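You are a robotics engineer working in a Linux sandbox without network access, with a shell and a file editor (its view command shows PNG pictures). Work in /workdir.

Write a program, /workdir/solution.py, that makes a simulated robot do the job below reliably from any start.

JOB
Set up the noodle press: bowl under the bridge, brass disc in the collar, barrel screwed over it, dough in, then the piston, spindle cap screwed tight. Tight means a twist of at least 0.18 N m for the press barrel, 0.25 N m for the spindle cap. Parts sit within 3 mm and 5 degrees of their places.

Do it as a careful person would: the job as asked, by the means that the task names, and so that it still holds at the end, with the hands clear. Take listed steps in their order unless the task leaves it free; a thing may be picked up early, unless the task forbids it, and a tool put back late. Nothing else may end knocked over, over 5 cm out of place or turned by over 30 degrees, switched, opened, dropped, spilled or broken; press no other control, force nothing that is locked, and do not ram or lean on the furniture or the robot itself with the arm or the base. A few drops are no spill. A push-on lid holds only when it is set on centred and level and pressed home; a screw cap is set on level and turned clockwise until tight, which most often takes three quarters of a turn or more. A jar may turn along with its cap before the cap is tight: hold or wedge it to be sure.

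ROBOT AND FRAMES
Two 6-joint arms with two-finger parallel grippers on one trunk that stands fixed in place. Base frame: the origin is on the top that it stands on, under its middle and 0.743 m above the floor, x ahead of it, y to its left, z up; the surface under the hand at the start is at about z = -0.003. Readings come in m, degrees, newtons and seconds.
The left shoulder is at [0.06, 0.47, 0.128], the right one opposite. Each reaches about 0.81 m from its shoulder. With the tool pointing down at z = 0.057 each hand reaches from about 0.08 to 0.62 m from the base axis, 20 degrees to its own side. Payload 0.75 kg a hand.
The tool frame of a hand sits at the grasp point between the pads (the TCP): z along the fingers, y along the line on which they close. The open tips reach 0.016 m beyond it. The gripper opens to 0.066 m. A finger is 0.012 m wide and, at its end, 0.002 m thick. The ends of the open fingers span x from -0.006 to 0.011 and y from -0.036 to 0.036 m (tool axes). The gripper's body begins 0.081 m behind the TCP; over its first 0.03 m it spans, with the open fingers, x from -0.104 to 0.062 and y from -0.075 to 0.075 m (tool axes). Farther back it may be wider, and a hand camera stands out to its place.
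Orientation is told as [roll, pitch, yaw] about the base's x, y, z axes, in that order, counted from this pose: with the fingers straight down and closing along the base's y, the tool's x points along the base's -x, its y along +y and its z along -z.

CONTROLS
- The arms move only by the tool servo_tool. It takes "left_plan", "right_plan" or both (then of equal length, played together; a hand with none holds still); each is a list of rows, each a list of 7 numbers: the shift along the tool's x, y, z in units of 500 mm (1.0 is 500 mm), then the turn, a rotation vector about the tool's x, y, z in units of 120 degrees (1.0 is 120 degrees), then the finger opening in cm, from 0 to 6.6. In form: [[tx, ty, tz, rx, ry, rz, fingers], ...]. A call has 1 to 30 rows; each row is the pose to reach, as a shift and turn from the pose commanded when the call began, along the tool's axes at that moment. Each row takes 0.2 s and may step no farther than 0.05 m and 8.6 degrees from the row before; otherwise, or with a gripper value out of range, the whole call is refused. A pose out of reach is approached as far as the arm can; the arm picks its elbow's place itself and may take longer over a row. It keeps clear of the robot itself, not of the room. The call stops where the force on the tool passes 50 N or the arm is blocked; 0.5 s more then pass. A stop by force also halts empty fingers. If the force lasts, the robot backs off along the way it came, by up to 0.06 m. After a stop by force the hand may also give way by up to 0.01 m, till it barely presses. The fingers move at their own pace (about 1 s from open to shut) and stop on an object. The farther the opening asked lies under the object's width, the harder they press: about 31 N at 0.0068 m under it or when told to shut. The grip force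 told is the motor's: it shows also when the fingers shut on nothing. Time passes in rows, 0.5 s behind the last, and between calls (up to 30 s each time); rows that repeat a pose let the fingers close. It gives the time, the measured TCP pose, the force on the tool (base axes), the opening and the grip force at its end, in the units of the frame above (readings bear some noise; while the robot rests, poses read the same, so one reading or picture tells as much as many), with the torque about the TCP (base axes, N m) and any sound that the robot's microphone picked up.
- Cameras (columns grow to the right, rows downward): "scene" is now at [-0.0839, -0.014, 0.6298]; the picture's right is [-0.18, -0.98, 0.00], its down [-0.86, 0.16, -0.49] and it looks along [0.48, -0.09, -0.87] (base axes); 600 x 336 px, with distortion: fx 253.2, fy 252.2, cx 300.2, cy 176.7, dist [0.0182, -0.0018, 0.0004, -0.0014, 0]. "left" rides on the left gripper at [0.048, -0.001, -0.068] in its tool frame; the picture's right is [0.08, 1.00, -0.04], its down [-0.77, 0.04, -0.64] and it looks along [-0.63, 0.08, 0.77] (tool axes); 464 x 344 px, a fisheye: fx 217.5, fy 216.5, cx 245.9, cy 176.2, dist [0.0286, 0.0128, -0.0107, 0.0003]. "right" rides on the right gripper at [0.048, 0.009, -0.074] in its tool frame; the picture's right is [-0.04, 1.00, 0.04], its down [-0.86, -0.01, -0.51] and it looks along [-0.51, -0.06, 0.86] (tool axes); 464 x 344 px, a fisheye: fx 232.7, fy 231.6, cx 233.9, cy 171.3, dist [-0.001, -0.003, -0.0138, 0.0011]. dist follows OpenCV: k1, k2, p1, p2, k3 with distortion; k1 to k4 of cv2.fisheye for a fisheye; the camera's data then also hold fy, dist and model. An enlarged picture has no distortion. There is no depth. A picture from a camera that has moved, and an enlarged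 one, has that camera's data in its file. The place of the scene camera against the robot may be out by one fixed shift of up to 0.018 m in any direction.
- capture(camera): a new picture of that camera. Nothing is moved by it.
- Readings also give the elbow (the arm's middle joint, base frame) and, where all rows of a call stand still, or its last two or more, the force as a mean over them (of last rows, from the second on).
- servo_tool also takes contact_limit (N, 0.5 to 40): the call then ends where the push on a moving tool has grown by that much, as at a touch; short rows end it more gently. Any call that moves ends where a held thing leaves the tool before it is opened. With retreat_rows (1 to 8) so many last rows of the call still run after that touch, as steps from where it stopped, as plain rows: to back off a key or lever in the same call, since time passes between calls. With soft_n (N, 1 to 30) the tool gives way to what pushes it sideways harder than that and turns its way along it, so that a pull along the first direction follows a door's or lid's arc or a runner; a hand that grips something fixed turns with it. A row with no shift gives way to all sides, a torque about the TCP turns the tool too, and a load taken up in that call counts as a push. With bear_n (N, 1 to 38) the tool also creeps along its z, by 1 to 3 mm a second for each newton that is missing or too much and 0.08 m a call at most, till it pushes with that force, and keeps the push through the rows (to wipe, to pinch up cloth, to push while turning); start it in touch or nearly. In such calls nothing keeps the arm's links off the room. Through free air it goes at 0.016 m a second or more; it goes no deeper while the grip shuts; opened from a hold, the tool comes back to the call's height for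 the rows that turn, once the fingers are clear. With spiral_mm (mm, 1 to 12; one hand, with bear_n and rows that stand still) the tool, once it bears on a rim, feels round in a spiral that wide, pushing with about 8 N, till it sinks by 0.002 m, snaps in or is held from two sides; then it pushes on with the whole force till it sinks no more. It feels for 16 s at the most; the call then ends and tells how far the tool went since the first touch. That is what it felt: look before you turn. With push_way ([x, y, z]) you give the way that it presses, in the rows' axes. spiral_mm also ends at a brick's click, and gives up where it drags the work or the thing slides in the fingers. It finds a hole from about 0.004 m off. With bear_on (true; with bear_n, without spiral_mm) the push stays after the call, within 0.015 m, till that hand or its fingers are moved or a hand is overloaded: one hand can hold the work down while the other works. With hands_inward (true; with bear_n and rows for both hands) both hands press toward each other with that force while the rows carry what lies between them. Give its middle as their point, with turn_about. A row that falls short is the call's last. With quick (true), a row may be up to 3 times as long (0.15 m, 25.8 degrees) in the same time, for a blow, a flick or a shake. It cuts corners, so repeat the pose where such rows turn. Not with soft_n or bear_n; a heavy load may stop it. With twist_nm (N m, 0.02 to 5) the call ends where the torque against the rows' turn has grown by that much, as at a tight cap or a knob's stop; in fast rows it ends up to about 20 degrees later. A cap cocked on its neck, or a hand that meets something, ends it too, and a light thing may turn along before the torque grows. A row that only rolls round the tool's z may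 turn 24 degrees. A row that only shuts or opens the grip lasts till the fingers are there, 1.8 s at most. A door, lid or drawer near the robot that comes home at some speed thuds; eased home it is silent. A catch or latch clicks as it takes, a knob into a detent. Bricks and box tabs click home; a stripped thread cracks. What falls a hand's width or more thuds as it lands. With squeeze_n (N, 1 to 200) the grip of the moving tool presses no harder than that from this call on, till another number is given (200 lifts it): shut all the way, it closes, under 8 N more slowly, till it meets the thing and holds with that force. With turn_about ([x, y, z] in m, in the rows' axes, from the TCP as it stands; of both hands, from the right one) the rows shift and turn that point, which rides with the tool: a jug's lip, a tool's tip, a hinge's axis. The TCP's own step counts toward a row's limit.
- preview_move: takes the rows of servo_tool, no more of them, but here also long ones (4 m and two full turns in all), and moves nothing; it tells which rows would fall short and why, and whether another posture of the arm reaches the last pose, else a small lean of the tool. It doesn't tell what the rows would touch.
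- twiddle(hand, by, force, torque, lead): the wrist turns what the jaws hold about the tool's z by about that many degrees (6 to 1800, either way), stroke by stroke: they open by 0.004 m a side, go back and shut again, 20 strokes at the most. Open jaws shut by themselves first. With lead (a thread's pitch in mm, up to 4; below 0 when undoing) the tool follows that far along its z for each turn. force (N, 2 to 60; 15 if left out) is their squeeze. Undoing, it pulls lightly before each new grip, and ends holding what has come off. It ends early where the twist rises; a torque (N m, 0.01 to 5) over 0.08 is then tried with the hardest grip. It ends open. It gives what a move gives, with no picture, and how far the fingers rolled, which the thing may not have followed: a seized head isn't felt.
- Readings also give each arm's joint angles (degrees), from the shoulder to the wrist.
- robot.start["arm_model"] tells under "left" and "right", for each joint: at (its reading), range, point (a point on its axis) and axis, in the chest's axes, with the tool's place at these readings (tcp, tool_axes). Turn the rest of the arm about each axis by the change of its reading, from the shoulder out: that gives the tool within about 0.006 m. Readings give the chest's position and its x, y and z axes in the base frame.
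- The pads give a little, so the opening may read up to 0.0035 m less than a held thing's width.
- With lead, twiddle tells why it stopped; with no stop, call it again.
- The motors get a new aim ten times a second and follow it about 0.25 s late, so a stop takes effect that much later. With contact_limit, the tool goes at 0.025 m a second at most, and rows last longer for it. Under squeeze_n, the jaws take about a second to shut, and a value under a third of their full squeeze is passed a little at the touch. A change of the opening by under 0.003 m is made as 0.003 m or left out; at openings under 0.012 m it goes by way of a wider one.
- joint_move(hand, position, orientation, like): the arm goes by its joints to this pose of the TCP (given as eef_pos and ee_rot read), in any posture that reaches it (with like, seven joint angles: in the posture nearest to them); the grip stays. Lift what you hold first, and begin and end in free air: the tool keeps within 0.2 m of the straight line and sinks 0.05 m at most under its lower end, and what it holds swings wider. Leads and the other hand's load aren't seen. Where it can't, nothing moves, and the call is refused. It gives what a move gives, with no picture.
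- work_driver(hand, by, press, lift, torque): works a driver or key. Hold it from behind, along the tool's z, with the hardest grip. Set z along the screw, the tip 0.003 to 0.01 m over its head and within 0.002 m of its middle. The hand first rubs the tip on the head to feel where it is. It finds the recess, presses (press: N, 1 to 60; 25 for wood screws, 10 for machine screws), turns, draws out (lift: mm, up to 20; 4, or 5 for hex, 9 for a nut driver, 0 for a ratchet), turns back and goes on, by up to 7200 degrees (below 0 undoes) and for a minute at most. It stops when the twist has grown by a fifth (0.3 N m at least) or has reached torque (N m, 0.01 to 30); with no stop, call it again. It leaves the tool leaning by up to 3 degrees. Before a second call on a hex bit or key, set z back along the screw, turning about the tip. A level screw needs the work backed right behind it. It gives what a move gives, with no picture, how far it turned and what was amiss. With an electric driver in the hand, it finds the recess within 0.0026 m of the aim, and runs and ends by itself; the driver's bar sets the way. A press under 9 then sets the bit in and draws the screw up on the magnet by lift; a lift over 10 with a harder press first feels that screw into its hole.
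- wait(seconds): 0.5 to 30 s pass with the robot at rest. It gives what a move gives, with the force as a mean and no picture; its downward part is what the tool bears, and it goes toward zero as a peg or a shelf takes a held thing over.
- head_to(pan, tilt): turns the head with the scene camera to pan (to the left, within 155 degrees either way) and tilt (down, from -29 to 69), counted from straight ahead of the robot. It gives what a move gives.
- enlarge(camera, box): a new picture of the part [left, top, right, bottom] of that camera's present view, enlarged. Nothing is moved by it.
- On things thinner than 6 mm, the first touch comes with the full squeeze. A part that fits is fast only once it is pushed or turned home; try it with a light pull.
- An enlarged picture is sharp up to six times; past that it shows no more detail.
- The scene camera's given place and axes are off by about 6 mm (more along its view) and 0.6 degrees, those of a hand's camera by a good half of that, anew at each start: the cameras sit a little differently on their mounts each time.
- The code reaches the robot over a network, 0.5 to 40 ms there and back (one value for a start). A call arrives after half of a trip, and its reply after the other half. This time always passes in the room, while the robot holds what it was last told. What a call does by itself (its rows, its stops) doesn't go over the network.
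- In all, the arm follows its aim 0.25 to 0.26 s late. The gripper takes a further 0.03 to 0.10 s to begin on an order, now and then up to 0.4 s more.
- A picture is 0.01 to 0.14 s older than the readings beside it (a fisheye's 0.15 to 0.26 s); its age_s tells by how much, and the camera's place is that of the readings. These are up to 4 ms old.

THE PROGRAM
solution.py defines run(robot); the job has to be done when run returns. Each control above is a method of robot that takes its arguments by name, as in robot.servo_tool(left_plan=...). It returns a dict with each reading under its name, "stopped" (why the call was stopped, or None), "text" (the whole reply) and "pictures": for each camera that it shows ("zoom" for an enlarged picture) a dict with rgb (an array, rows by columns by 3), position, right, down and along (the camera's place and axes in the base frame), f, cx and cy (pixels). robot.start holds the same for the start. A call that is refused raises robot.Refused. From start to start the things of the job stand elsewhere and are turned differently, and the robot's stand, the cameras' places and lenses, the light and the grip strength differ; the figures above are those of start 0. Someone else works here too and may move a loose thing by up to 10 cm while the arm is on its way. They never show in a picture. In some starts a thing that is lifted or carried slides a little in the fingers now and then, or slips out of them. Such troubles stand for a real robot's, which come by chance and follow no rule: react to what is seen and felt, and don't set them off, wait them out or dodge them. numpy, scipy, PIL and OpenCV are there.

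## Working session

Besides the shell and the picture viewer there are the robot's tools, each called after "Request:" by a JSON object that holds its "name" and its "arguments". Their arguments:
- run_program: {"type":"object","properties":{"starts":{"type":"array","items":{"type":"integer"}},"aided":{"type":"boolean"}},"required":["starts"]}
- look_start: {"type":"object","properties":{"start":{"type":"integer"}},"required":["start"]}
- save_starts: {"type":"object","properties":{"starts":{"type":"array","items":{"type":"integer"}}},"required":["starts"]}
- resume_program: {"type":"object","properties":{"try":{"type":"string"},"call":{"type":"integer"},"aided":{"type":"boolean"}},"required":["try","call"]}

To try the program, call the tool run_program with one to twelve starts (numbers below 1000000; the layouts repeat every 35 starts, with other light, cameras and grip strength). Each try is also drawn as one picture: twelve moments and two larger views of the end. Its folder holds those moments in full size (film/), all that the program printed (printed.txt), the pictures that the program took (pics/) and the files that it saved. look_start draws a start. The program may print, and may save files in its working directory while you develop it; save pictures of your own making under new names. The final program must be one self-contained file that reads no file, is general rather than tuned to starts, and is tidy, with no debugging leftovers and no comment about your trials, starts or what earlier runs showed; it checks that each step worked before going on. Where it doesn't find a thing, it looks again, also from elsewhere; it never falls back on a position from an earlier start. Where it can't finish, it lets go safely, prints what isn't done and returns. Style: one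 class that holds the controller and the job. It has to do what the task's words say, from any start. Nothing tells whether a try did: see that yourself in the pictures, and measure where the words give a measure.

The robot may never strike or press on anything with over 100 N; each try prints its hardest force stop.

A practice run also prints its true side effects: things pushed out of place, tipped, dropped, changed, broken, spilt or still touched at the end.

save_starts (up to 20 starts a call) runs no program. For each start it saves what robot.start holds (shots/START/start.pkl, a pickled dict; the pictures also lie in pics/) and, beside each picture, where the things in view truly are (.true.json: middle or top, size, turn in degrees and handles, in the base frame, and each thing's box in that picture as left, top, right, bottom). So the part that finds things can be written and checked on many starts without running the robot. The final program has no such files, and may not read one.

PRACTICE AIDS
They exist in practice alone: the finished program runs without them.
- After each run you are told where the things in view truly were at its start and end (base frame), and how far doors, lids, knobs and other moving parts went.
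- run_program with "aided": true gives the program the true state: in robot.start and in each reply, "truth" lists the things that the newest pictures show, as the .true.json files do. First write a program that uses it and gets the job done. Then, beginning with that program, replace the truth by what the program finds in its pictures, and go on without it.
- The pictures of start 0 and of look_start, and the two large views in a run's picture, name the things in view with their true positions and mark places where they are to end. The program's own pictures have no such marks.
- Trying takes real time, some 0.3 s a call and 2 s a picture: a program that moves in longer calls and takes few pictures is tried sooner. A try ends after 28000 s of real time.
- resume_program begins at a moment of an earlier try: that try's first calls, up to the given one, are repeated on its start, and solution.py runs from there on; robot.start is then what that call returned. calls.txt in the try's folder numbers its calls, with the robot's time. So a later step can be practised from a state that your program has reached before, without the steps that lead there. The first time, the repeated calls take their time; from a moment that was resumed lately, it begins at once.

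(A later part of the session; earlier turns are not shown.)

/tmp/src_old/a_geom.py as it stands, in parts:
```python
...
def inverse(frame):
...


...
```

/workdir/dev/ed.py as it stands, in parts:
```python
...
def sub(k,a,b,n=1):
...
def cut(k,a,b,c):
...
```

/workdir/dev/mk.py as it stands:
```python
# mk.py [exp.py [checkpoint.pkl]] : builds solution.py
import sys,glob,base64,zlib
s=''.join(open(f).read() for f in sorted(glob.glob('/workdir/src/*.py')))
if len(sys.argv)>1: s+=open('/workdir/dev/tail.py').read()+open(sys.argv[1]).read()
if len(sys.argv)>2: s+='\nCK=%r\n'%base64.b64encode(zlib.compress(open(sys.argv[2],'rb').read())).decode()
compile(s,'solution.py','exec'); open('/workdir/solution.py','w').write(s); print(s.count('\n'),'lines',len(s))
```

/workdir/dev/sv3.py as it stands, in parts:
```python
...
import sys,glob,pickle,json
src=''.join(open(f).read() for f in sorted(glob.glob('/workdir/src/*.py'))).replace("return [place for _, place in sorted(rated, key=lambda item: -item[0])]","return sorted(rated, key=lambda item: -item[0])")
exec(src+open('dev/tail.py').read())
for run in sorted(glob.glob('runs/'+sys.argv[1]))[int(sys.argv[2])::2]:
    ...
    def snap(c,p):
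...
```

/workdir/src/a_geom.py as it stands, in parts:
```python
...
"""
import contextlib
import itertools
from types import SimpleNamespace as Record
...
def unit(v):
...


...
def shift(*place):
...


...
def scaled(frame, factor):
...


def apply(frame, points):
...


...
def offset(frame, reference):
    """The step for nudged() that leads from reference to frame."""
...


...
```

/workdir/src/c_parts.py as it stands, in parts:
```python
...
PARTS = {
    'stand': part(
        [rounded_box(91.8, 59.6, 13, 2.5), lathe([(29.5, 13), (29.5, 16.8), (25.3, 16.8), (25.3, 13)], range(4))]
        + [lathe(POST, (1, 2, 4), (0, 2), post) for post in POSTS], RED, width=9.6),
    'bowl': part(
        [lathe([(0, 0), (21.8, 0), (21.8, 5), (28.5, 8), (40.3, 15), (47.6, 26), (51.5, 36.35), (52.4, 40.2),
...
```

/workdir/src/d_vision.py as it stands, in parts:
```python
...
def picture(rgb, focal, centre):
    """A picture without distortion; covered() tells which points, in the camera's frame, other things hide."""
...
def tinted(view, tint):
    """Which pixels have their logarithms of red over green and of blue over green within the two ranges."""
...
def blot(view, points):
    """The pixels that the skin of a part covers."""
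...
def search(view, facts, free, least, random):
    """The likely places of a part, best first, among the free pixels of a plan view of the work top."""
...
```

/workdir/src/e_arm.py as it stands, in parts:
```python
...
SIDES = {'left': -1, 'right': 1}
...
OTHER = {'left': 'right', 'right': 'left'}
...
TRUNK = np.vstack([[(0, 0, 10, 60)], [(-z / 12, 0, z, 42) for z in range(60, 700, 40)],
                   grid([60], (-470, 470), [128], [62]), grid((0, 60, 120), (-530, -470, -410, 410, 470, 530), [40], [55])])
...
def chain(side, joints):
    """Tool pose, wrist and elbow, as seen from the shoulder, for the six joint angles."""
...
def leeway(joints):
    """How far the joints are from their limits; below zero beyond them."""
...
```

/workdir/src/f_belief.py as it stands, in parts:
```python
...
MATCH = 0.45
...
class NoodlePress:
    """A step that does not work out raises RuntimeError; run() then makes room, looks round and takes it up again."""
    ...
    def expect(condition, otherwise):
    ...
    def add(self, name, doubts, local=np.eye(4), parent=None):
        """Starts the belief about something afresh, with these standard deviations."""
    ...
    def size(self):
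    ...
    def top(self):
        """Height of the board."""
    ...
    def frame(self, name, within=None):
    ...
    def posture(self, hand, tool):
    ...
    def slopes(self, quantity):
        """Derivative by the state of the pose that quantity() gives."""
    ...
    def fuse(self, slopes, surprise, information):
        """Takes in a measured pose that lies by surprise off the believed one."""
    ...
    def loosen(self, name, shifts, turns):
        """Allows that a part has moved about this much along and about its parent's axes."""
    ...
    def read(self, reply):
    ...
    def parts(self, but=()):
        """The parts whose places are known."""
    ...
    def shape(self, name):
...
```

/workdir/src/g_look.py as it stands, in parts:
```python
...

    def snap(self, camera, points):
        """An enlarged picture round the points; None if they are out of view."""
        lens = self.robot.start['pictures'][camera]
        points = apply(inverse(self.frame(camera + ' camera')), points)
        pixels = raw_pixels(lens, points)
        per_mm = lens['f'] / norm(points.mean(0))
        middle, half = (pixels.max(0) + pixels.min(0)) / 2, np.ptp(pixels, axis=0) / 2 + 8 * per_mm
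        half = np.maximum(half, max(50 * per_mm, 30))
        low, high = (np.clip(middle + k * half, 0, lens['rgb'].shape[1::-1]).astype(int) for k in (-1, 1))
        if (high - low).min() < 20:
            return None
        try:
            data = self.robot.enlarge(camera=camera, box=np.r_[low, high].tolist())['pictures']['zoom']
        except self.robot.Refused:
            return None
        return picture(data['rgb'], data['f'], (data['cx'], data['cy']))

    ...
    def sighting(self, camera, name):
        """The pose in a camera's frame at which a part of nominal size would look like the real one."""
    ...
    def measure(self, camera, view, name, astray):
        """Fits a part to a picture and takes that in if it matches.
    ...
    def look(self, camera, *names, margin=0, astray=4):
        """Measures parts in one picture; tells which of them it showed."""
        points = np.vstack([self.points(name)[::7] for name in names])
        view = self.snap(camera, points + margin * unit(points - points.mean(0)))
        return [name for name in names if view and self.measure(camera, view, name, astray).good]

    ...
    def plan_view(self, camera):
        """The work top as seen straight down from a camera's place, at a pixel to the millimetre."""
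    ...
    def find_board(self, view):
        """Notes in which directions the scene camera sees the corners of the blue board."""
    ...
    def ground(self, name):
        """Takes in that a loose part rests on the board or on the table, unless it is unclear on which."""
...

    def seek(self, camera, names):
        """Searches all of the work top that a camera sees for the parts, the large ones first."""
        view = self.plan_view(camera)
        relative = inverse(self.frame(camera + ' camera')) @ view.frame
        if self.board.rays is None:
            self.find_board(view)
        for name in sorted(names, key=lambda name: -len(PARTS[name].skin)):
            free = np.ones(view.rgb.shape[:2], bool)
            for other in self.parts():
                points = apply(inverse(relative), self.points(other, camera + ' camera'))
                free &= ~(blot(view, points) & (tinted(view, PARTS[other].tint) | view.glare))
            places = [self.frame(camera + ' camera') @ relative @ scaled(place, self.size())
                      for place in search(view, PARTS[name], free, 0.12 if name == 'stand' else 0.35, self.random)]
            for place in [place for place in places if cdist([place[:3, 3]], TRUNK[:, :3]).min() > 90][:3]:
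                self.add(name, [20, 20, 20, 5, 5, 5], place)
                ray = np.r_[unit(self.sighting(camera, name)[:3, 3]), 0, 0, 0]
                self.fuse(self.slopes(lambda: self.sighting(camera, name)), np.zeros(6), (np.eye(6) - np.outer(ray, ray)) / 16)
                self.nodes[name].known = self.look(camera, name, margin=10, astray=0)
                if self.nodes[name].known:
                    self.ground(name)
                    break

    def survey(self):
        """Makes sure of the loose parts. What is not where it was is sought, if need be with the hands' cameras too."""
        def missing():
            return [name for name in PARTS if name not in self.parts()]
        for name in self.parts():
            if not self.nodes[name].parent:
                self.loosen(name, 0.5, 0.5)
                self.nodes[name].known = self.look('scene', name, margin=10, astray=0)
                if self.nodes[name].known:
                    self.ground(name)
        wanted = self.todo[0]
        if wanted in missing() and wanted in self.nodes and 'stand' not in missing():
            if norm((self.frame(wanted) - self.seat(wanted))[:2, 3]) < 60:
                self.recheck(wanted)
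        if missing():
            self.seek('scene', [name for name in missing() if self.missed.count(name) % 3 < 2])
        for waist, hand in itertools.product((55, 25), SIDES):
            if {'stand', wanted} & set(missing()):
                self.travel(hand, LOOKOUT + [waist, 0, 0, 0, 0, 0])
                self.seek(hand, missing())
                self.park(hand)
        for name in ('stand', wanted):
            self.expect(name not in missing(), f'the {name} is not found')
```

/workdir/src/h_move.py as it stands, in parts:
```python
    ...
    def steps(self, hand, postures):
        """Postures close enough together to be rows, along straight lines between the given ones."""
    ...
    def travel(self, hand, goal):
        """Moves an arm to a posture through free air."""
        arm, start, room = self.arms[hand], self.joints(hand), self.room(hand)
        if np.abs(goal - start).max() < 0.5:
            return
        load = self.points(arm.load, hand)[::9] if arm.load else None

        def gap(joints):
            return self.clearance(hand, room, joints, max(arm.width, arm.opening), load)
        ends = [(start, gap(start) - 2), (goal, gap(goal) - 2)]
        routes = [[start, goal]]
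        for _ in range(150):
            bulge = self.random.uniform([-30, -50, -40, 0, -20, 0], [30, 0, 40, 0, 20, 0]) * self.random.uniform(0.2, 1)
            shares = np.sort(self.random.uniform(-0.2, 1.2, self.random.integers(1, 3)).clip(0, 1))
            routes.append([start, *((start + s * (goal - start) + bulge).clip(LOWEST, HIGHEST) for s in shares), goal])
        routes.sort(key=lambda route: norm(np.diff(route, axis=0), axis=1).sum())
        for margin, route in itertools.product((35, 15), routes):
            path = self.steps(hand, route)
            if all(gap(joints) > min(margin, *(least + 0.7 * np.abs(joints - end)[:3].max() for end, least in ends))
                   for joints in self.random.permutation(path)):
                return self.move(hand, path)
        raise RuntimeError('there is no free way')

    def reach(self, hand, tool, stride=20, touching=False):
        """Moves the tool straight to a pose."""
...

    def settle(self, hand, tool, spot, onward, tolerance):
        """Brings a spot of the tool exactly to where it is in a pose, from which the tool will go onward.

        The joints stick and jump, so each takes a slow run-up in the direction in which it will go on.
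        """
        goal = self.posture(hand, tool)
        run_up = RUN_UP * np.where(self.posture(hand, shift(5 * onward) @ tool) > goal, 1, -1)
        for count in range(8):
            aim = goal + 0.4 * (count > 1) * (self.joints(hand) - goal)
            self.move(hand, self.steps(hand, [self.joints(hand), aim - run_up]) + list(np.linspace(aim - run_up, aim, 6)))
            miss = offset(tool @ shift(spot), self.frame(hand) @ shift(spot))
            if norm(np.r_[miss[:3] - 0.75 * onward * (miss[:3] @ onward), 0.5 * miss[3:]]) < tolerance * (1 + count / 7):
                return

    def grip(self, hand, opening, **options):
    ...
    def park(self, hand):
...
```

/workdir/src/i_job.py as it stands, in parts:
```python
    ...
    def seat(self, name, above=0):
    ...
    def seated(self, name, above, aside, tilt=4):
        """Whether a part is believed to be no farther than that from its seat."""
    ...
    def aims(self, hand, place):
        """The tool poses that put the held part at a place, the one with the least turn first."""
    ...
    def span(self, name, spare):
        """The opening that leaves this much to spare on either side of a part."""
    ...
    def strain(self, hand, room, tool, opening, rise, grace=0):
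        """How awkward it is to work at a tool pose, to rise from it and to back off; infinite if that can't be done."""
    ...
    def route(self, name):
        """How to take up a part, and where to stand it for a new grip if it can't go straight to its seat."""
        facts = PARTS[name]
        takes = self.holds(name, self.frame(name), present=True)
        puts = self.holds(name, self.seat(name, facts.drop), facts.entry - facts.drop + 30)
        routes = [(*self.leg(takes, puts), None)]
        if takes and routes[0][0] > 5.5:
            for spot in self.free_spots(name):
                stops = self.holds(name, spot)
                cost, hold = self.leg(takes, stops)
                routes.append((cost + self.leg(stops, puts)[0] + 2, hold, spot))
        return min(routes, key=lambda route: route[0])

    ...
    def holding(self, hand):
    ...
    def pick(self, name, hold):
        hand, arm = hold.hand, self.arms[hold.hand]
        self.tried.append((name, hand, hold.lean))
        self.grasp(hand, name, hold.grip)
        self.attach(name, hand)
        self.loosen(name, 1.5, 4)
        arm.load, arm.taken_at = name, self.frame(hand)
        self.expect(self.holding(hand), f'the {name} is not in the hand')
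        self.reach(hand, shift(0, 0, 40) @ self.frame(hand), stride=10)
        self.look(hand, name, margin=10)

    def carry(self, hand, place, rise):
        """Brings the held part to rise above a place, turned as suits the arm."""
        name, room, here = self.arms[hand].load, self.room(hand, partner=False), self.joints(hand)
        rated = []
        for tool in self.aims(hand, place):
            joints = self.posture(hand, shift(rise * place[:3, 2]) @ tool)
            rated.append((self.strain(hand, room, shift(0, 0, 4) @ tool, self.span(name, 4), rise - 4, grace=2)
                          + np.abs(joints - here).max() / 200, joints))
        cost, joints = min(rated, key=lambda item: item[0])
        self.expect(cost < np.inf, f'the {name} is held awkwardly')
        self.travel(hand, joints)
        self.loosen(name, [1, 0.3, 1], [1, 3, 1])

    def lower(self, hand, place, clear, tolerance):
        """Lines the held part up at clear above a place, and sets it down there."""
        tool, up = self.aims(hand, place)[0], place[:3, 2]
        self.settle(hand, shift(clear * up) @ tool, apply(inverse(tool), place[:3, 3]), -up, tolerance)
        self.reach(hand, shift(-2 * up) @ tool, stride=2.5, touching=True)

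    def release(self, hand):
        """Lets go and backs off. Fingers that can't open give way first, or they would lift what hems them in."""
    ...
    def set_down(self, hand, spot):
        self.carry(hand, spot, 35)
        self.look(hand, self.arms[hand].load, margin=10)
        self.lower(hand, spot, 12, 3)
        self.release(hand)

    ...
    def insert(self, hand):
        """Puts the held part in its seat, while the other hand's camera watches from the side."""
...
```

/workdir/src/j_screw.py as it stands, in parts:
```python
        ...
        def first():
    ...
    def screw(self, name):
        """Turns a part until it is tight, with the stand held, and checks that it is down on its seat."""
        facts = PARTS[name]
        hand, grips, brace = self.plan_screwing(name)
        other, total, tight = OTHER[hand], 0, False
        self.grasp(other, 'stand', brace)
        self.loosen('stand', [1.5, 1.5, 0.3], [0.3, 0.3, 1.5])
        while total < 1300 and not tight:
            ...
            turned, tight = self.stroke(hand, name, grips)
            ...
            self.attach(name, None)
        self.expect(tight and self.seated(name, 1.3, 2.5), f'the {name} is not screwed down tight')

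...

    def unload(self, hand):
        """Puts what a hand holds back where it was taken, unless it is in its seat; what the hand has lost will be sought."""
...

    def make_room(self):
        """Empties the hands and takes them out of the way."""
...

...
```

```bash
cd /workdir && python3 - <<'E'
import pickle,numpy as np,glob
np.set_printoptions(suppress=True,precision=1,linewidth=200)
M=pickle.load(open('runs/029_start10/moves.pkl','rb'))
for m in M:
    if 202<=m['call']<=210: print(m['call'],m['q0'],m['want'],m['q'])
# lifts: sag against posture
print()
import sys; sys.path.insert(0,'.')
exec(''.join(open(f).read() for f in sorted(glob.glob('src/[a-e]*.py'))))
rows=[]
for r in sorted(glob.glob('runs/02[89]*')):
    for m in pickle.load(open(r+'/moves.pkl','rb')):
        if m['load'] and not m['touching']:
            sd=SIDES[m['h']]; e=offset(chain(sd,m['q'])[0],chain(sd,m['want'])[0])
            if -40<e[2]<-9: rows.append((round(e[2],1),r[5:],m['call'],m['load'],m['n'],int(norm(chain(sd,m['want'])[0][:2,3])),m['want'][:3].round().tolist()))
for x in sorted(rows)[:25]: print(*x)
E
```

```text
202 [ 47.5  54.4  49.9  51.6  60.7 -62.6] [ 48.9  58.3  44.8  50.6  61.  -60.3] [ 49.   58.5  44.6  50.6  61.6 -60.3]
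204 [ 48.9  58.7  43.9  50.3  61.9 -59.9] [ 48.9  56.2  41.1  48.2  65.4 -55.4] [ 49.   57.2  41.7  47.6  65.4 -55.3]
206 [ 49.   57.2  41.7  47.6  65.4 -55.3] [ 81.9  25.6  72.  -40.7  97.6 -71.4] [ 52.1  55.5  43.5  35.8  69.3 -57. ]
208 [ 51.9  55.7  43.4  36.1  69.3 -57. ] [ 51.8  54.4  40.2  35.1  73.  -54.2] [ 51.9  55.4  41.4  35.6  72.1 -54.3]
209 [ 51.9  55.4  41.4  35.6  72.1 -54.3] [ 48.9  56.2  41.1  48.2  65.4 -55.4] [ 48.6  55.6  40.5  48.   65.8 -54.9]
210 [ 48.6  55.6  40.5  48.   65.8 -54.9] [ 48.9  58.7  43.9  50.3  61.9 -59.9] [ 48.9  58.7  43.   50.9  61.6 -60.2]

-17.5 029_start10 208 barrel 4 633 [52.0, 54.0, 40.0]
-17.1 029_start19 173 barrel 27 684 [73.0, 43.0, 41.0]
-16.3 029_start10 204 barrel 5 661 [49.0, 56.0, 41.0]
-15.8 029_start16 530 cap 24 516 [59.0, 5.0, 100.0]
-15.1 028_start29 174 barrel 5 683 [57.0, 48.0, 57.0]
-14.7 029_start24 474 cap 27 584 [58.0, 15.0, 84.0]
-12.9 029_start17 222 barrel 5 651 [52.0, 47.0, 57.0]
-12.8 029_start2 524 cap 26 637 [53.0, 26.0, 69.0]
-11.8 028_start8 476 cap 39 513 [70.0, 1.0, 105.0]
-11.5 028_start3 484 cap 30 511 [87.0, 4.0, 99.0]
-11.1 028_start20 465 cap 5 691 [86.0, 50.0, 53.0]
-11.1 028_start6 194 disc 5 643 [80.0, 42.0, 61.0]
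-11.0 028_start23 125 bridge 5 510 [56.0, 43.0, 58.0]
-10.9 028_start7 213 barrel 26 615 [73.0, 26.0, 72.0]
-10.9 029_start2 452 dough 5 671 [51.0, 52.0, 40.0]
-10.7 028_start5 500 dough 20 510 [76.0, 23.0, 55.0]
-10.7 029_start21 177 barrel 31 504 [72.0, 4.0, 105.0]
-10.6 028_start5 576 cap 3 509 [62.0, 5.0, 100.0]
-10.5 028_start29 138 disc 5 564 [41.0, 46.0, 49.0]
-10.3 029_start39 152 disc 5 635 [35.0, 52.0, 40.0]
-10.2 028_start9 103 bridge 5 526 [43.0, 38.0, 65.0]
-10.2 029_start2 215 barrel 5 545 [62.0, 30.0, 72.0]
-10.2 029_start24 179 barrel 25 585 [61.0, 21.0, 79.0]
-10.2 029_start34 418 piston 17 624 [73.0, 39.0, 35.0]
-10.1 028_start3 189 barrel 5 530 [44.0, 39.0, 61.0]
```

```bash
cd /workdir && cat dev/ov.py | head -30; ls runs/029_start22/film runs/029_start22/pics | head -30
```

```text
# ov.py run first last [cols scale]: overlays of the fits
import sys,pickle,glob,cv2,numpy as np
sys.path.insert(0,'/workdir/dev'); from mont import mont
run=sorted(glob.glob('/workdir/runs/'+sys.argv[1]+'*'))[0]; F=pickle.load(open(run+'/fits.pkl','rb'))
ns=sorted({f['n'] for f in F}); ns=[n for n in ns if int(sys.argv[2])<=n<=int(sys.argv[3])] if ',' not in sys.argv[2] else [int(x) for x in sys.argv[2].split(',') if x]
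cols=int(sys.argv[4]) if len(sys.argv)>4 else 4; k=float(sys.argv[5]) if len(sys.argv)>5 else .85
ims=[];lab=[]; ZF=sorted(glob.glob(run+'/pics/*_zoom.png'),key=lambda f:int(f.split('/')[-1].split('_')[0]))
for n in ns:
    im=cv2.resize(cv2.imread(ZF[[f['z'] for f in F if f['n']==n][0]]),None,fx=k,fy=k,interpolation=cv2.INTER_AREA if k<1 else cv2.INTER_CUBIC); l=str(n)
    for f in F:
        if f['n']==n:
            for u in f['px']: cv2.circle(im,tuple((((u+.5)*k-.5)*16).astype(int)),10,(0,255,0) if f['fit'].get('good') else (255,0,255),-1,cv2.LINE_AA,4)
            l+=f" {f['name']} {f['fit']['score']:.2f}"; c=f['camera']
    ims.append(im); lab.append(l+' '+c)
mont(ims,'/workdir/view/a.png',cols,1,lab)
runs/029_start22/film:
00_0s.png
01_40s.png
02_81s.png
03_125s.png
04_181s.png
05_261s.png
06_363s.png
07_503s.png
08_695s.png
09_818s.png
10_957s.png
11_1095s.png

runs/029_start22/pics:
000_left.json
000_left.png
000_right.json
000_right.png
000_scene.json
000_scene.png
002_scene.json
002_scene.png
006_zoom.json
006_zoom.png
007_zoom.json
007_zoom.png
008_zoom.json
008_zoom.png
009_zoom.json
```

```bash
cd /workdir && cat > dev/bw.py <<'E'
# bowl offset seen in later scene pictures
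import sys,pickle,glob,cv2,numpy as np
exec(''.join(open(f).read() for f in sorted(glob.glob('/workdir/src/*.py'))))
np.set_printoptions(suppress=True,precision=1,linewidth=200)
for run in sorted(glob.glob('/workdir/runs/'+sys.argv[1])):
    F=pickle.load(open(run+'/fits.pkl','rb')); ZF=sorted(glob.glob(run+'/pics/*_zoom.png'),key=lambda f:int(f.split('/')[-1].split('_')[0]))
    out=[]
    for f in F:
        if f['name']!='stand' or f['camera']!='scene': continue
        s=NoodlePress.__new__(NoodlePress); vars(s).update(pickle.loads(f['snap']))
        if 'bowl' not in s.nodes or s.nodes['bowl'].parent!='stand': continue
        s.random=np.random.default_rng(0); s.covariance=np.zeros((len(s.state),)*2)
        s.loosen('stand',[1,1,.01],[.01,.01,1]); s.loosen('bowl',[2,2,.01],.01)
        view=picture(cv2.imread(ZF[f['z']])[...,::-1],f['focal'],f['centre'])
        s.measure('scene',view,'stand',0); r=s.measure('scene',view,'bowl',0)
        out.append(f"{f['n']}:{(s.frame('bowl')-s.seat('bowl'))[:2,3].round(1)}{r.score:.1f}".replace('  ',' ').replace('[ ','['))
    print(run[-11:],*out)
E
python3 dev/bw.py '029*'
```

```text
029_start10 119:[0.2 0.1]0.5 155:[0.4 0.2]0.7 191:[0.6 0.1]0.7 214:[0.4 0.2]0.7 250:[0.3 0.2]0.8 435:[0.5 0.1]0.8 469:[0.3 0.2]0.7 505:[0.4 0.1]0.7 537:[0.6 0.1]0.8
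029_start11 90:[0.8 1.9]0.6 130:[0.2 1.9]0.6 165:[0.3 1.9]0.6 205:[0.1 1.9]0.6 413:[0.2 1.7]0.6 423:[0.3 1.8]0.6 462:[0.4 1.8]0.6 497:[0.5 1.9]0.6 505:[0.5 1.9]0.6 546:[0.6 1.8]0.6
029_start16 86:[-0.6 0.6]0.6 132:[-0.7 0.2]0.9 144:[-1.1 0. ]0.9 189:[-1.  0.3]0.9 212:[-1.1 0.1]0.9 249:[-1.3 0.2]0.9 449:[-1.2 0.1]0.9 486:[-1. -0.2]0.9 518:[-1. -0.1]0.9 547:[-0.2 -1.4]0.9 581:[-0.2 -1.4]0.9 594:[-0.3 -1.3]0.9 633:[-0.3 -1.4]0.9 658:[-0.3 -1.3]0.9 686:[-0.3 -1.3]0.9 717:[-0.3 -1.3]0.9 742:[-0.3 -1.3]0.9 770:[-0.3 -1.3]0.9 784:[-0.3 -1.3]0.9 814:[-0.4 1. ]0.8 822:[-0.2 1. ]0.2
029_start17 88:[-0.2 0.6]0.6 108:[-0.1 0.5]0.6 152:[-0.3 0.3]0.8 190:[-0.4 0.2]0.8 201:[-0.7 0.2]0.8 241:[-0.8 0.2]0.8 286:[-0.9 0.3]0.9 471:[-1.1 0.1]0.9 504:[-1.1 -0.2]0.9 551:[-1.1 -0.2]0.9 586:[-1.3 -0.3]0.8
029_start19 83:[-0.2 0.5]0.6 120:[-0.2 0.5]0.7 158:[-0.3 0.5]0.7 197:[-0.5 0.5]0.8 403:[-0.3 0.7]0.8 445:[-0.4 0.5]0.8 479:[-0.5 0.6]0.8 512:[-0.6 0.8]0.8
/029_start2 90:[-1.1 -0.1]0.6 131:[-1.1 -0.2]0.8 170:[-1.3 -0.1]0.8 192:[-1.4 -0.1]0.8 241:[-1.4 -0.1]0.8 438:[-1.1 -0.2]0.8 476:[-1.6 -0.2]0.8 509:[-1.6 -0.1]0.8 545:[-1.6 -0.1]0.8
029_start21 87:[-1.  0.4]0.6 125:[-1.1 0.3]0.8 161:[-1.3 0.3]0.8 195:[-1.3 0.7]0.8 404:[-1.2 0.6]0.8 438:[-1.2 0.6]0.8 471:[-1.2 0.6]0.8 502:[-1.2 0.7]0.9
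029_start22 86:[-0.6 -0.1]0.6 111:[-0.5 -0.1]0.6 160:[-0.7 -0.1]0.8 209:[-0.7 -0.1]0.8 243:[-2.8 -0.1]0.7 288:[-3.1 -0.2]0.7 452:[-3. -0.3]0.7 490:[-2.8 -0.4]0.7 523:[-2.8 -0.4]0.7 557:[-2.7 -0.5]0.7
029_start24 89:[-0.2 1.9]0.5 127:[-0.3 1.7]0.8 163:[-0.7 1.6]0.8 199:[-0.7 1.8]0.8 390:[-0.5 1.8]0.8 428:[-0.8 1.8]0.8 461:[-0.9 1.8]0.8 494:[-0.9 1.8]0.8
029_start25 86:[0.4 1.4]0.6 97:[0.4 1.3]0.6 139:[0.2 1.3]0.8 178:[0.3 1.4]0.8 197:[0.2 1.7]0.8 239:[0.2 1.7]0.8 447:[0.1 1.7]0.8 481:[0.1 1.7]0.8 517:[0.2 1.7]0.8 547:[0.1 1.6]0.9
029_start34 87:[-1.6 0.2]0.5 126:[-1.8 -0.2]0.6 162:[-1.8 -0.3]0.7 199:[-1.8 -0.4]0.6 363:[-1.8 -0.1]0.6 405:[-1.8 -0.2]0.6 440:[-1.6 -0.4]0.6 474:[-1.8 -0.1]0.6
029_start39 98:[0.8 0.2]0.5 137:[0.7 -0.3]0.7 173:[0.7 -0.3]0.7 212:[0.6 -0.1]0.6 418:[0.6 -0.3]0.6 456:[0.7 -0.1]0.6 492:[0.8 -0.1]0.6 524:[0.8 -0.1]0.6 557:[0.8 -0.1]0.6
```

```bash
cd /workdir && python3 - <<'E'
import sys; sys.path.insert(0,'/workdir/dev'); from ed import *
sub('h','''        for margin, route in itertools.product((35, 15), routes):
            path = self.steps(hand, route)
            if all(gap(joints) > min(margin, *(least + 0.7 * np.abs(joints - end)[:3].max() for end, least in ends))
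''','''        for margin, path in itertools.product((50, 30, 15), [self.steps(hand, route) for route in routes]):
            if all(gap(joints) > min(margin, *(least + margin * np.abs(joints - end)[:3].max() / 35 for end, least in ends))
''')
sub('h','''    def settle(self''','''    def raised(self, hand, tool, least, most):
        """A tool pose raised as far as the arm can follow, within bounds."""
        for rise in np.linspace(most, least, 4):
            joints = self.posture(hand, shift(0, 0, rise) @ tool)
            if leeway(joints) > 0 and np.abs(joints - self.posture(hand, shift(0, 0, least) @ tool)).max() < 30:
                break
        return shift(0, 0, rise) @ tool

    def settle(self''')
sub('i','''        self.reach(hand, shift(0, 0, 40) @ self.frame(hand), stride=10)
        self.look(hand, name, margin=10)
''','''        self.reach(hand, self.raised(hand, arm.taken_at, 40, 55), stride=10)
        self.look(hand, name, margin=10)
''')
cut('i','    def carry(self','    def lower(self','''    def carry(self, hand, place, rise):
        """Brings the held part to rise above a place, turned as suits the arm. It comes in high, as the arm may sag."""
        def effort(tool):
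            return (self.strain(hand, room, shift(0, 0, 4) @ tool, self.span(name, 4), rise - 4, grace=2)
                    + np.abs(self.posture(hand, shift(0, 0, rise) @ tool) - self.joints(hand)).max() / 200)
        name, room = self.arms[hand].load, self.room(hand, partner=False)
        easiest = min(self.aims(hand, place), key=effort)
        self.expect(effort(easiest) < np.inf, f'the {name} is held awkwardly')
        self.travel(hand, self.posture(hand, self.raised(hand, easiest, rise, rise + 30)))
        self.loosen(name, [1, 0.3, 1], [1, 3, 1])
        self.look(hand, name, margin=10)
        self.reach(hand, shift(0, 0, rise) @ self.aims(hand, place)[0], stride=10)

''')
sub('i','''        self.carry(hand, spot, 35)
        self.look(hand, self.arms[hand].load, margin=10)
''','''        self.carry(hand, spot, 30)
''')
sub('i','''facts.entry - facts.drop + 30)
        self.look(hand, name, margin=10)
''','''facts.entry - facts.drop + 30)
''')
cut('j','    def unload(self','    def make_room(self','''    def put_back(self, hand):
        """Lowers the held part where it was taken until it rests, however it may hang in the fingers by now."""
        origin = self.arms[hand].taken_at
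        self.reach(hand, shift(0, 0, 30) @ self.frame(hand), stride=10)
        self.park(OTHER[hand])
        self.travel(hand, self.posture(hand, self.raised(hand, origin, 40, 110)))
        for rise in np.arange((self.frame(hand) - origin)[2, 3] - 7, -7, -7):
            self.reach(hand, shift(0, 0, rise) @ origin, touching=rise < 70)
            if rise + 13 < (self.frame(hand) - origin)[2, 3] < 80:
                return

    def unload(self, hand):
        """Puts back what a hand holds, unless it is in its seat; what the hand has lost will be sought."""
        name = self.arms[hand].load
        self.grip(hand, 0)
        carried = self.holding(hand) and not self.seated(name, PARTS[name].drop + 4, 4, 8)
        if carried:
            self.put_back(hand)
        self.nodes[name].known = carried
        self.release(hand)

''')
sub('j','self.seated(name, 1.3, 2.5)','self.seated(name, 2, 3)')
sub('a','import contextlib\n','')
cut('g','    def seek(self','    def survey(self','''    def examine(self, camera, name, place):
        """Supposes a loose part at a place and rates that by a closer look; a place off the work top rates lower."""
        self.add(name, [20, 20, 20, 5, 5, 5], place)
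        ray = np.r_[unit(self.sighting(camera, name)[:3, 3]), 0, 0, 0]
        self.fuse(self.slopes(lambda: self.sighting(camera, name)), np.zeros(6), (np.eye(6) - np.outer(ray, ray)) / 16)
        view = self.snap(camera, self.points(name)[::7], 10)
        fit = view and self.measure(camera, view, name, 0)
        afloat = name != 'stand' and abs(self.points(name)[:, 2].min() - self.top()) > 25
        return fit.score - 0.1 * afloat if fit and fit.good else 0

    def seek(self, camera, names):
        """Searches all of the work top that a camera sees for the parts, the large ones first."""
        view = self.plan_view(camera)
        relative = inverse(self.frame(camera + ' camera')) @ view.frame
        if self.board.rays is None:
            self.find_board(view)
        for name in sorted(names, key=lambda name: -len(PARTS[name].skin)):
            free, ratings = np.ones(view.rgb.shape[:2], bool), []
            for other in self.parts():
                points = apply(inverse(relative), self.points(other, camera + ' camera'))
                free &= ~(blot(view, points) & (tinted(view, PARTS[other].tint) | view.glare))
            places = [self.frame(camera + ' camera') @ relative @ scaled(place, self.size())
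                      for place in search(view, PARTS[name], free, 0.12 if name == 'stand' else 0.35, self.random)]
            places = [place for place in places if cdist([place[:3, 3]], TRUNK[:, :3]).min() > 90]
            for place in places[:4]:
                if max(ratings, default=0) < MATCH + 0.12:
                    ratings.append(self.examine(camera, name, place))
            if max(ratings, default=0) >= MATCH and (
                    ratings[-1] == max(ratings) or self.examine(camera, name, places[np.argmax(ratings)])):
                self.ground(name)
            elif ratings:
                self.nodes[name].known = False

''')
sub('g','''    def snap(self, camera, points):
        """An enlarged picture round the points; None if they are out of view."""
        lens = self.robot.start['pictures'][camera]
        points = apply(inverse(self.frame(camera + ' camera')), points)
''','''    def snap(self, camera, points, margin=0):
        """An enlarged picture round the points; None if they are out of view."""
        lens = self.robot.start['pictures'][camera]
        points = apply(inverse(self.frame(camera + ' camera')), points + margin * unit(points - points.mean(0)))
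''')
sub('g','''        points = np.vstack([self.points(name)[::7] for name in names])
        view = self.snap(camera, points + margin * unit(points - points.mean(0)))
''','''        view = self.snap(camera, np.vstack([self.points(name)[::7] for name in names]), margin)
''')
sub('d','''    return [place for _, place in sorted(rated, key=lambda item: -item[0])]
''','''    places = [place for _, place in sorted(rated, key=lambda item: -item[0])]
    return [place for i, place in enumerate(places) if all(norm(offset(place, other)) > 12 for other in places[:i])]
''')
E
cat dev/sv3.py; cat dev/ed.py
```

```text
# offline first survey on recorded tiles: rank of the true candidate
import sys,glob,pickle,json
src=''.join(open(f).read() for f in sorted(glob.glob('/workdir/src/*.py'))).replace("return [place for _, place in sorted(rated, key=lambda item: -item[0])]","return sorted(rated, key=lambda item: -item[0])")
exec(src+open('dev/tail.py').read())
for run in sorted(glob.glob('runs/'+sys.argv[1]))[int(sys.argv[2])::2]:
    F=pickle.load(open(run+'/fits.pkl','rb')); T={}
    for f in F:
        if f['truth']: T.setdefault(f['name'],f['truth'])
    AX={}
    for f in F:
        t=f['truth']
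        if t and f['camera']!='scene' and f['fit']['score']>.55 and f['name'] not in AX and abs(t['yaw']-T[f['name']]['yaw'])<3 and abs(t['tilt']-T[f['name']]['tilt'])<3:
            s=NoodlePress.__new__(NoodlePress); vars(s).update(pickle.loads(f['snap'])); AX[f['name']]=(s.frame(f['camera']+' camera')@f['fit']['place'])[:3,2]
    ZF=sorted(glob.glob(f'{run}/pics/*_zoom.png'),key=lambda f:int(f.split('/')[-1].split('_')[0]))[:6]
    s=NoodlePress.__new__(NoodlePress); vars(s).update(pickle.loads(F[0]['snap'])); it=iter(ZF)
    def snap(c,p):
        z=next(it); j=json.load(open(z[:-3]+'json')); return picture(cv2.imread(z)[...,::-1].copy(),j['f'],(j['cx'],j['cy']))
    s.snap=snap; view=s.plan_view('scene'); free=np.ones(view.rgb.shape[:2],bool); rng=np.random.default_rng(0); o=run[5:].replace('start',''); t0=time.time(); E=view.frame
    for n in sorted(PARTS,key=lambda n:-len(PARTS[n].skin)):
        r=search(view,PARTS[n],free,0.12 if n=='stand' else .3,rng)
        if n not in T: continue
        mid=[0,0,PARTS[n].skin[:,2].max()/2]; b=np.array(T[n]['centre'])*1000-E[:3,3]
        def ok(p):
            W=E@p; an=angle(W[:3,2],AX.get(n,tpose(T[n])[:3,2])); return np.radians(angle(apply(W,mid)-E[:3,3],b))*norm(b)<25 and (an<15 or an>165 and n in('dough','piston'))
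        good=[x for x in r if ok(x[1])]; bad=max([x[0] for x in r if not ok(x[1])],default=0); g=good[0][0] if good else 0
        if good: free&=~(blot(view,apply(good[0][1],PARTS[n].skin))&tinted(view,PARTS[n].tint))
        o+=(f' {n[:3]} {100*g:.0f}/{100*bad:.0f}'+'!!'*bool(g<=bad))*bool(g<bad+.08)
    print(o,f'{time.time()-t0:.0f}s',flush=True,end='; ')
# tiny edit helper: sub(file, old, new) ; cut(file, start, end, new) replaces from start up to (not including) end
import glob
def _f(k): return glob.glob(f'/workdir/src/{k}_*.py')[0] if len(k)==1 else k
def sub(k,a,b,n=1):
    s=open(_f(k)).read(); assert s.count(a)==n,(k,a,s.count(a)); open(_f(k),'w').write(s.replace(a,b))
def cut(k,a,b,c):
    s=open(_f(k)).read(); assert s.count(a)==1,(k,a,s.count(a)); i=s.index(a); j=s.index(b,i+len(a)) if b else len(s); open(_f(k),'w').write(s[:i]+c+s[j:])
```

```bash
cd /workdir && python3 - <<'E'
import sys; sys.path.insert(0,'/workdir/dev'); from ed import *
sub('h','''        for margin, path in itertools.product((50, 30, 15), [self.steps(hand, route) for route in routes]):
''','''        for margin, route in itertools.product((50, 30, 15), routes):
            path = self.steps(hand, route)
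''')
sub('/workdir/dev/sv3.py','.replace("return [place for _, place in sorted(rated, key=lambda item: -item[0])]"','.replace("places = [place for _, place in sorted(rated, key=lambda item: -item[0])]"')
E
python3 dev/mk.py dev/full.py
```

```text
1561 lines 85282
```

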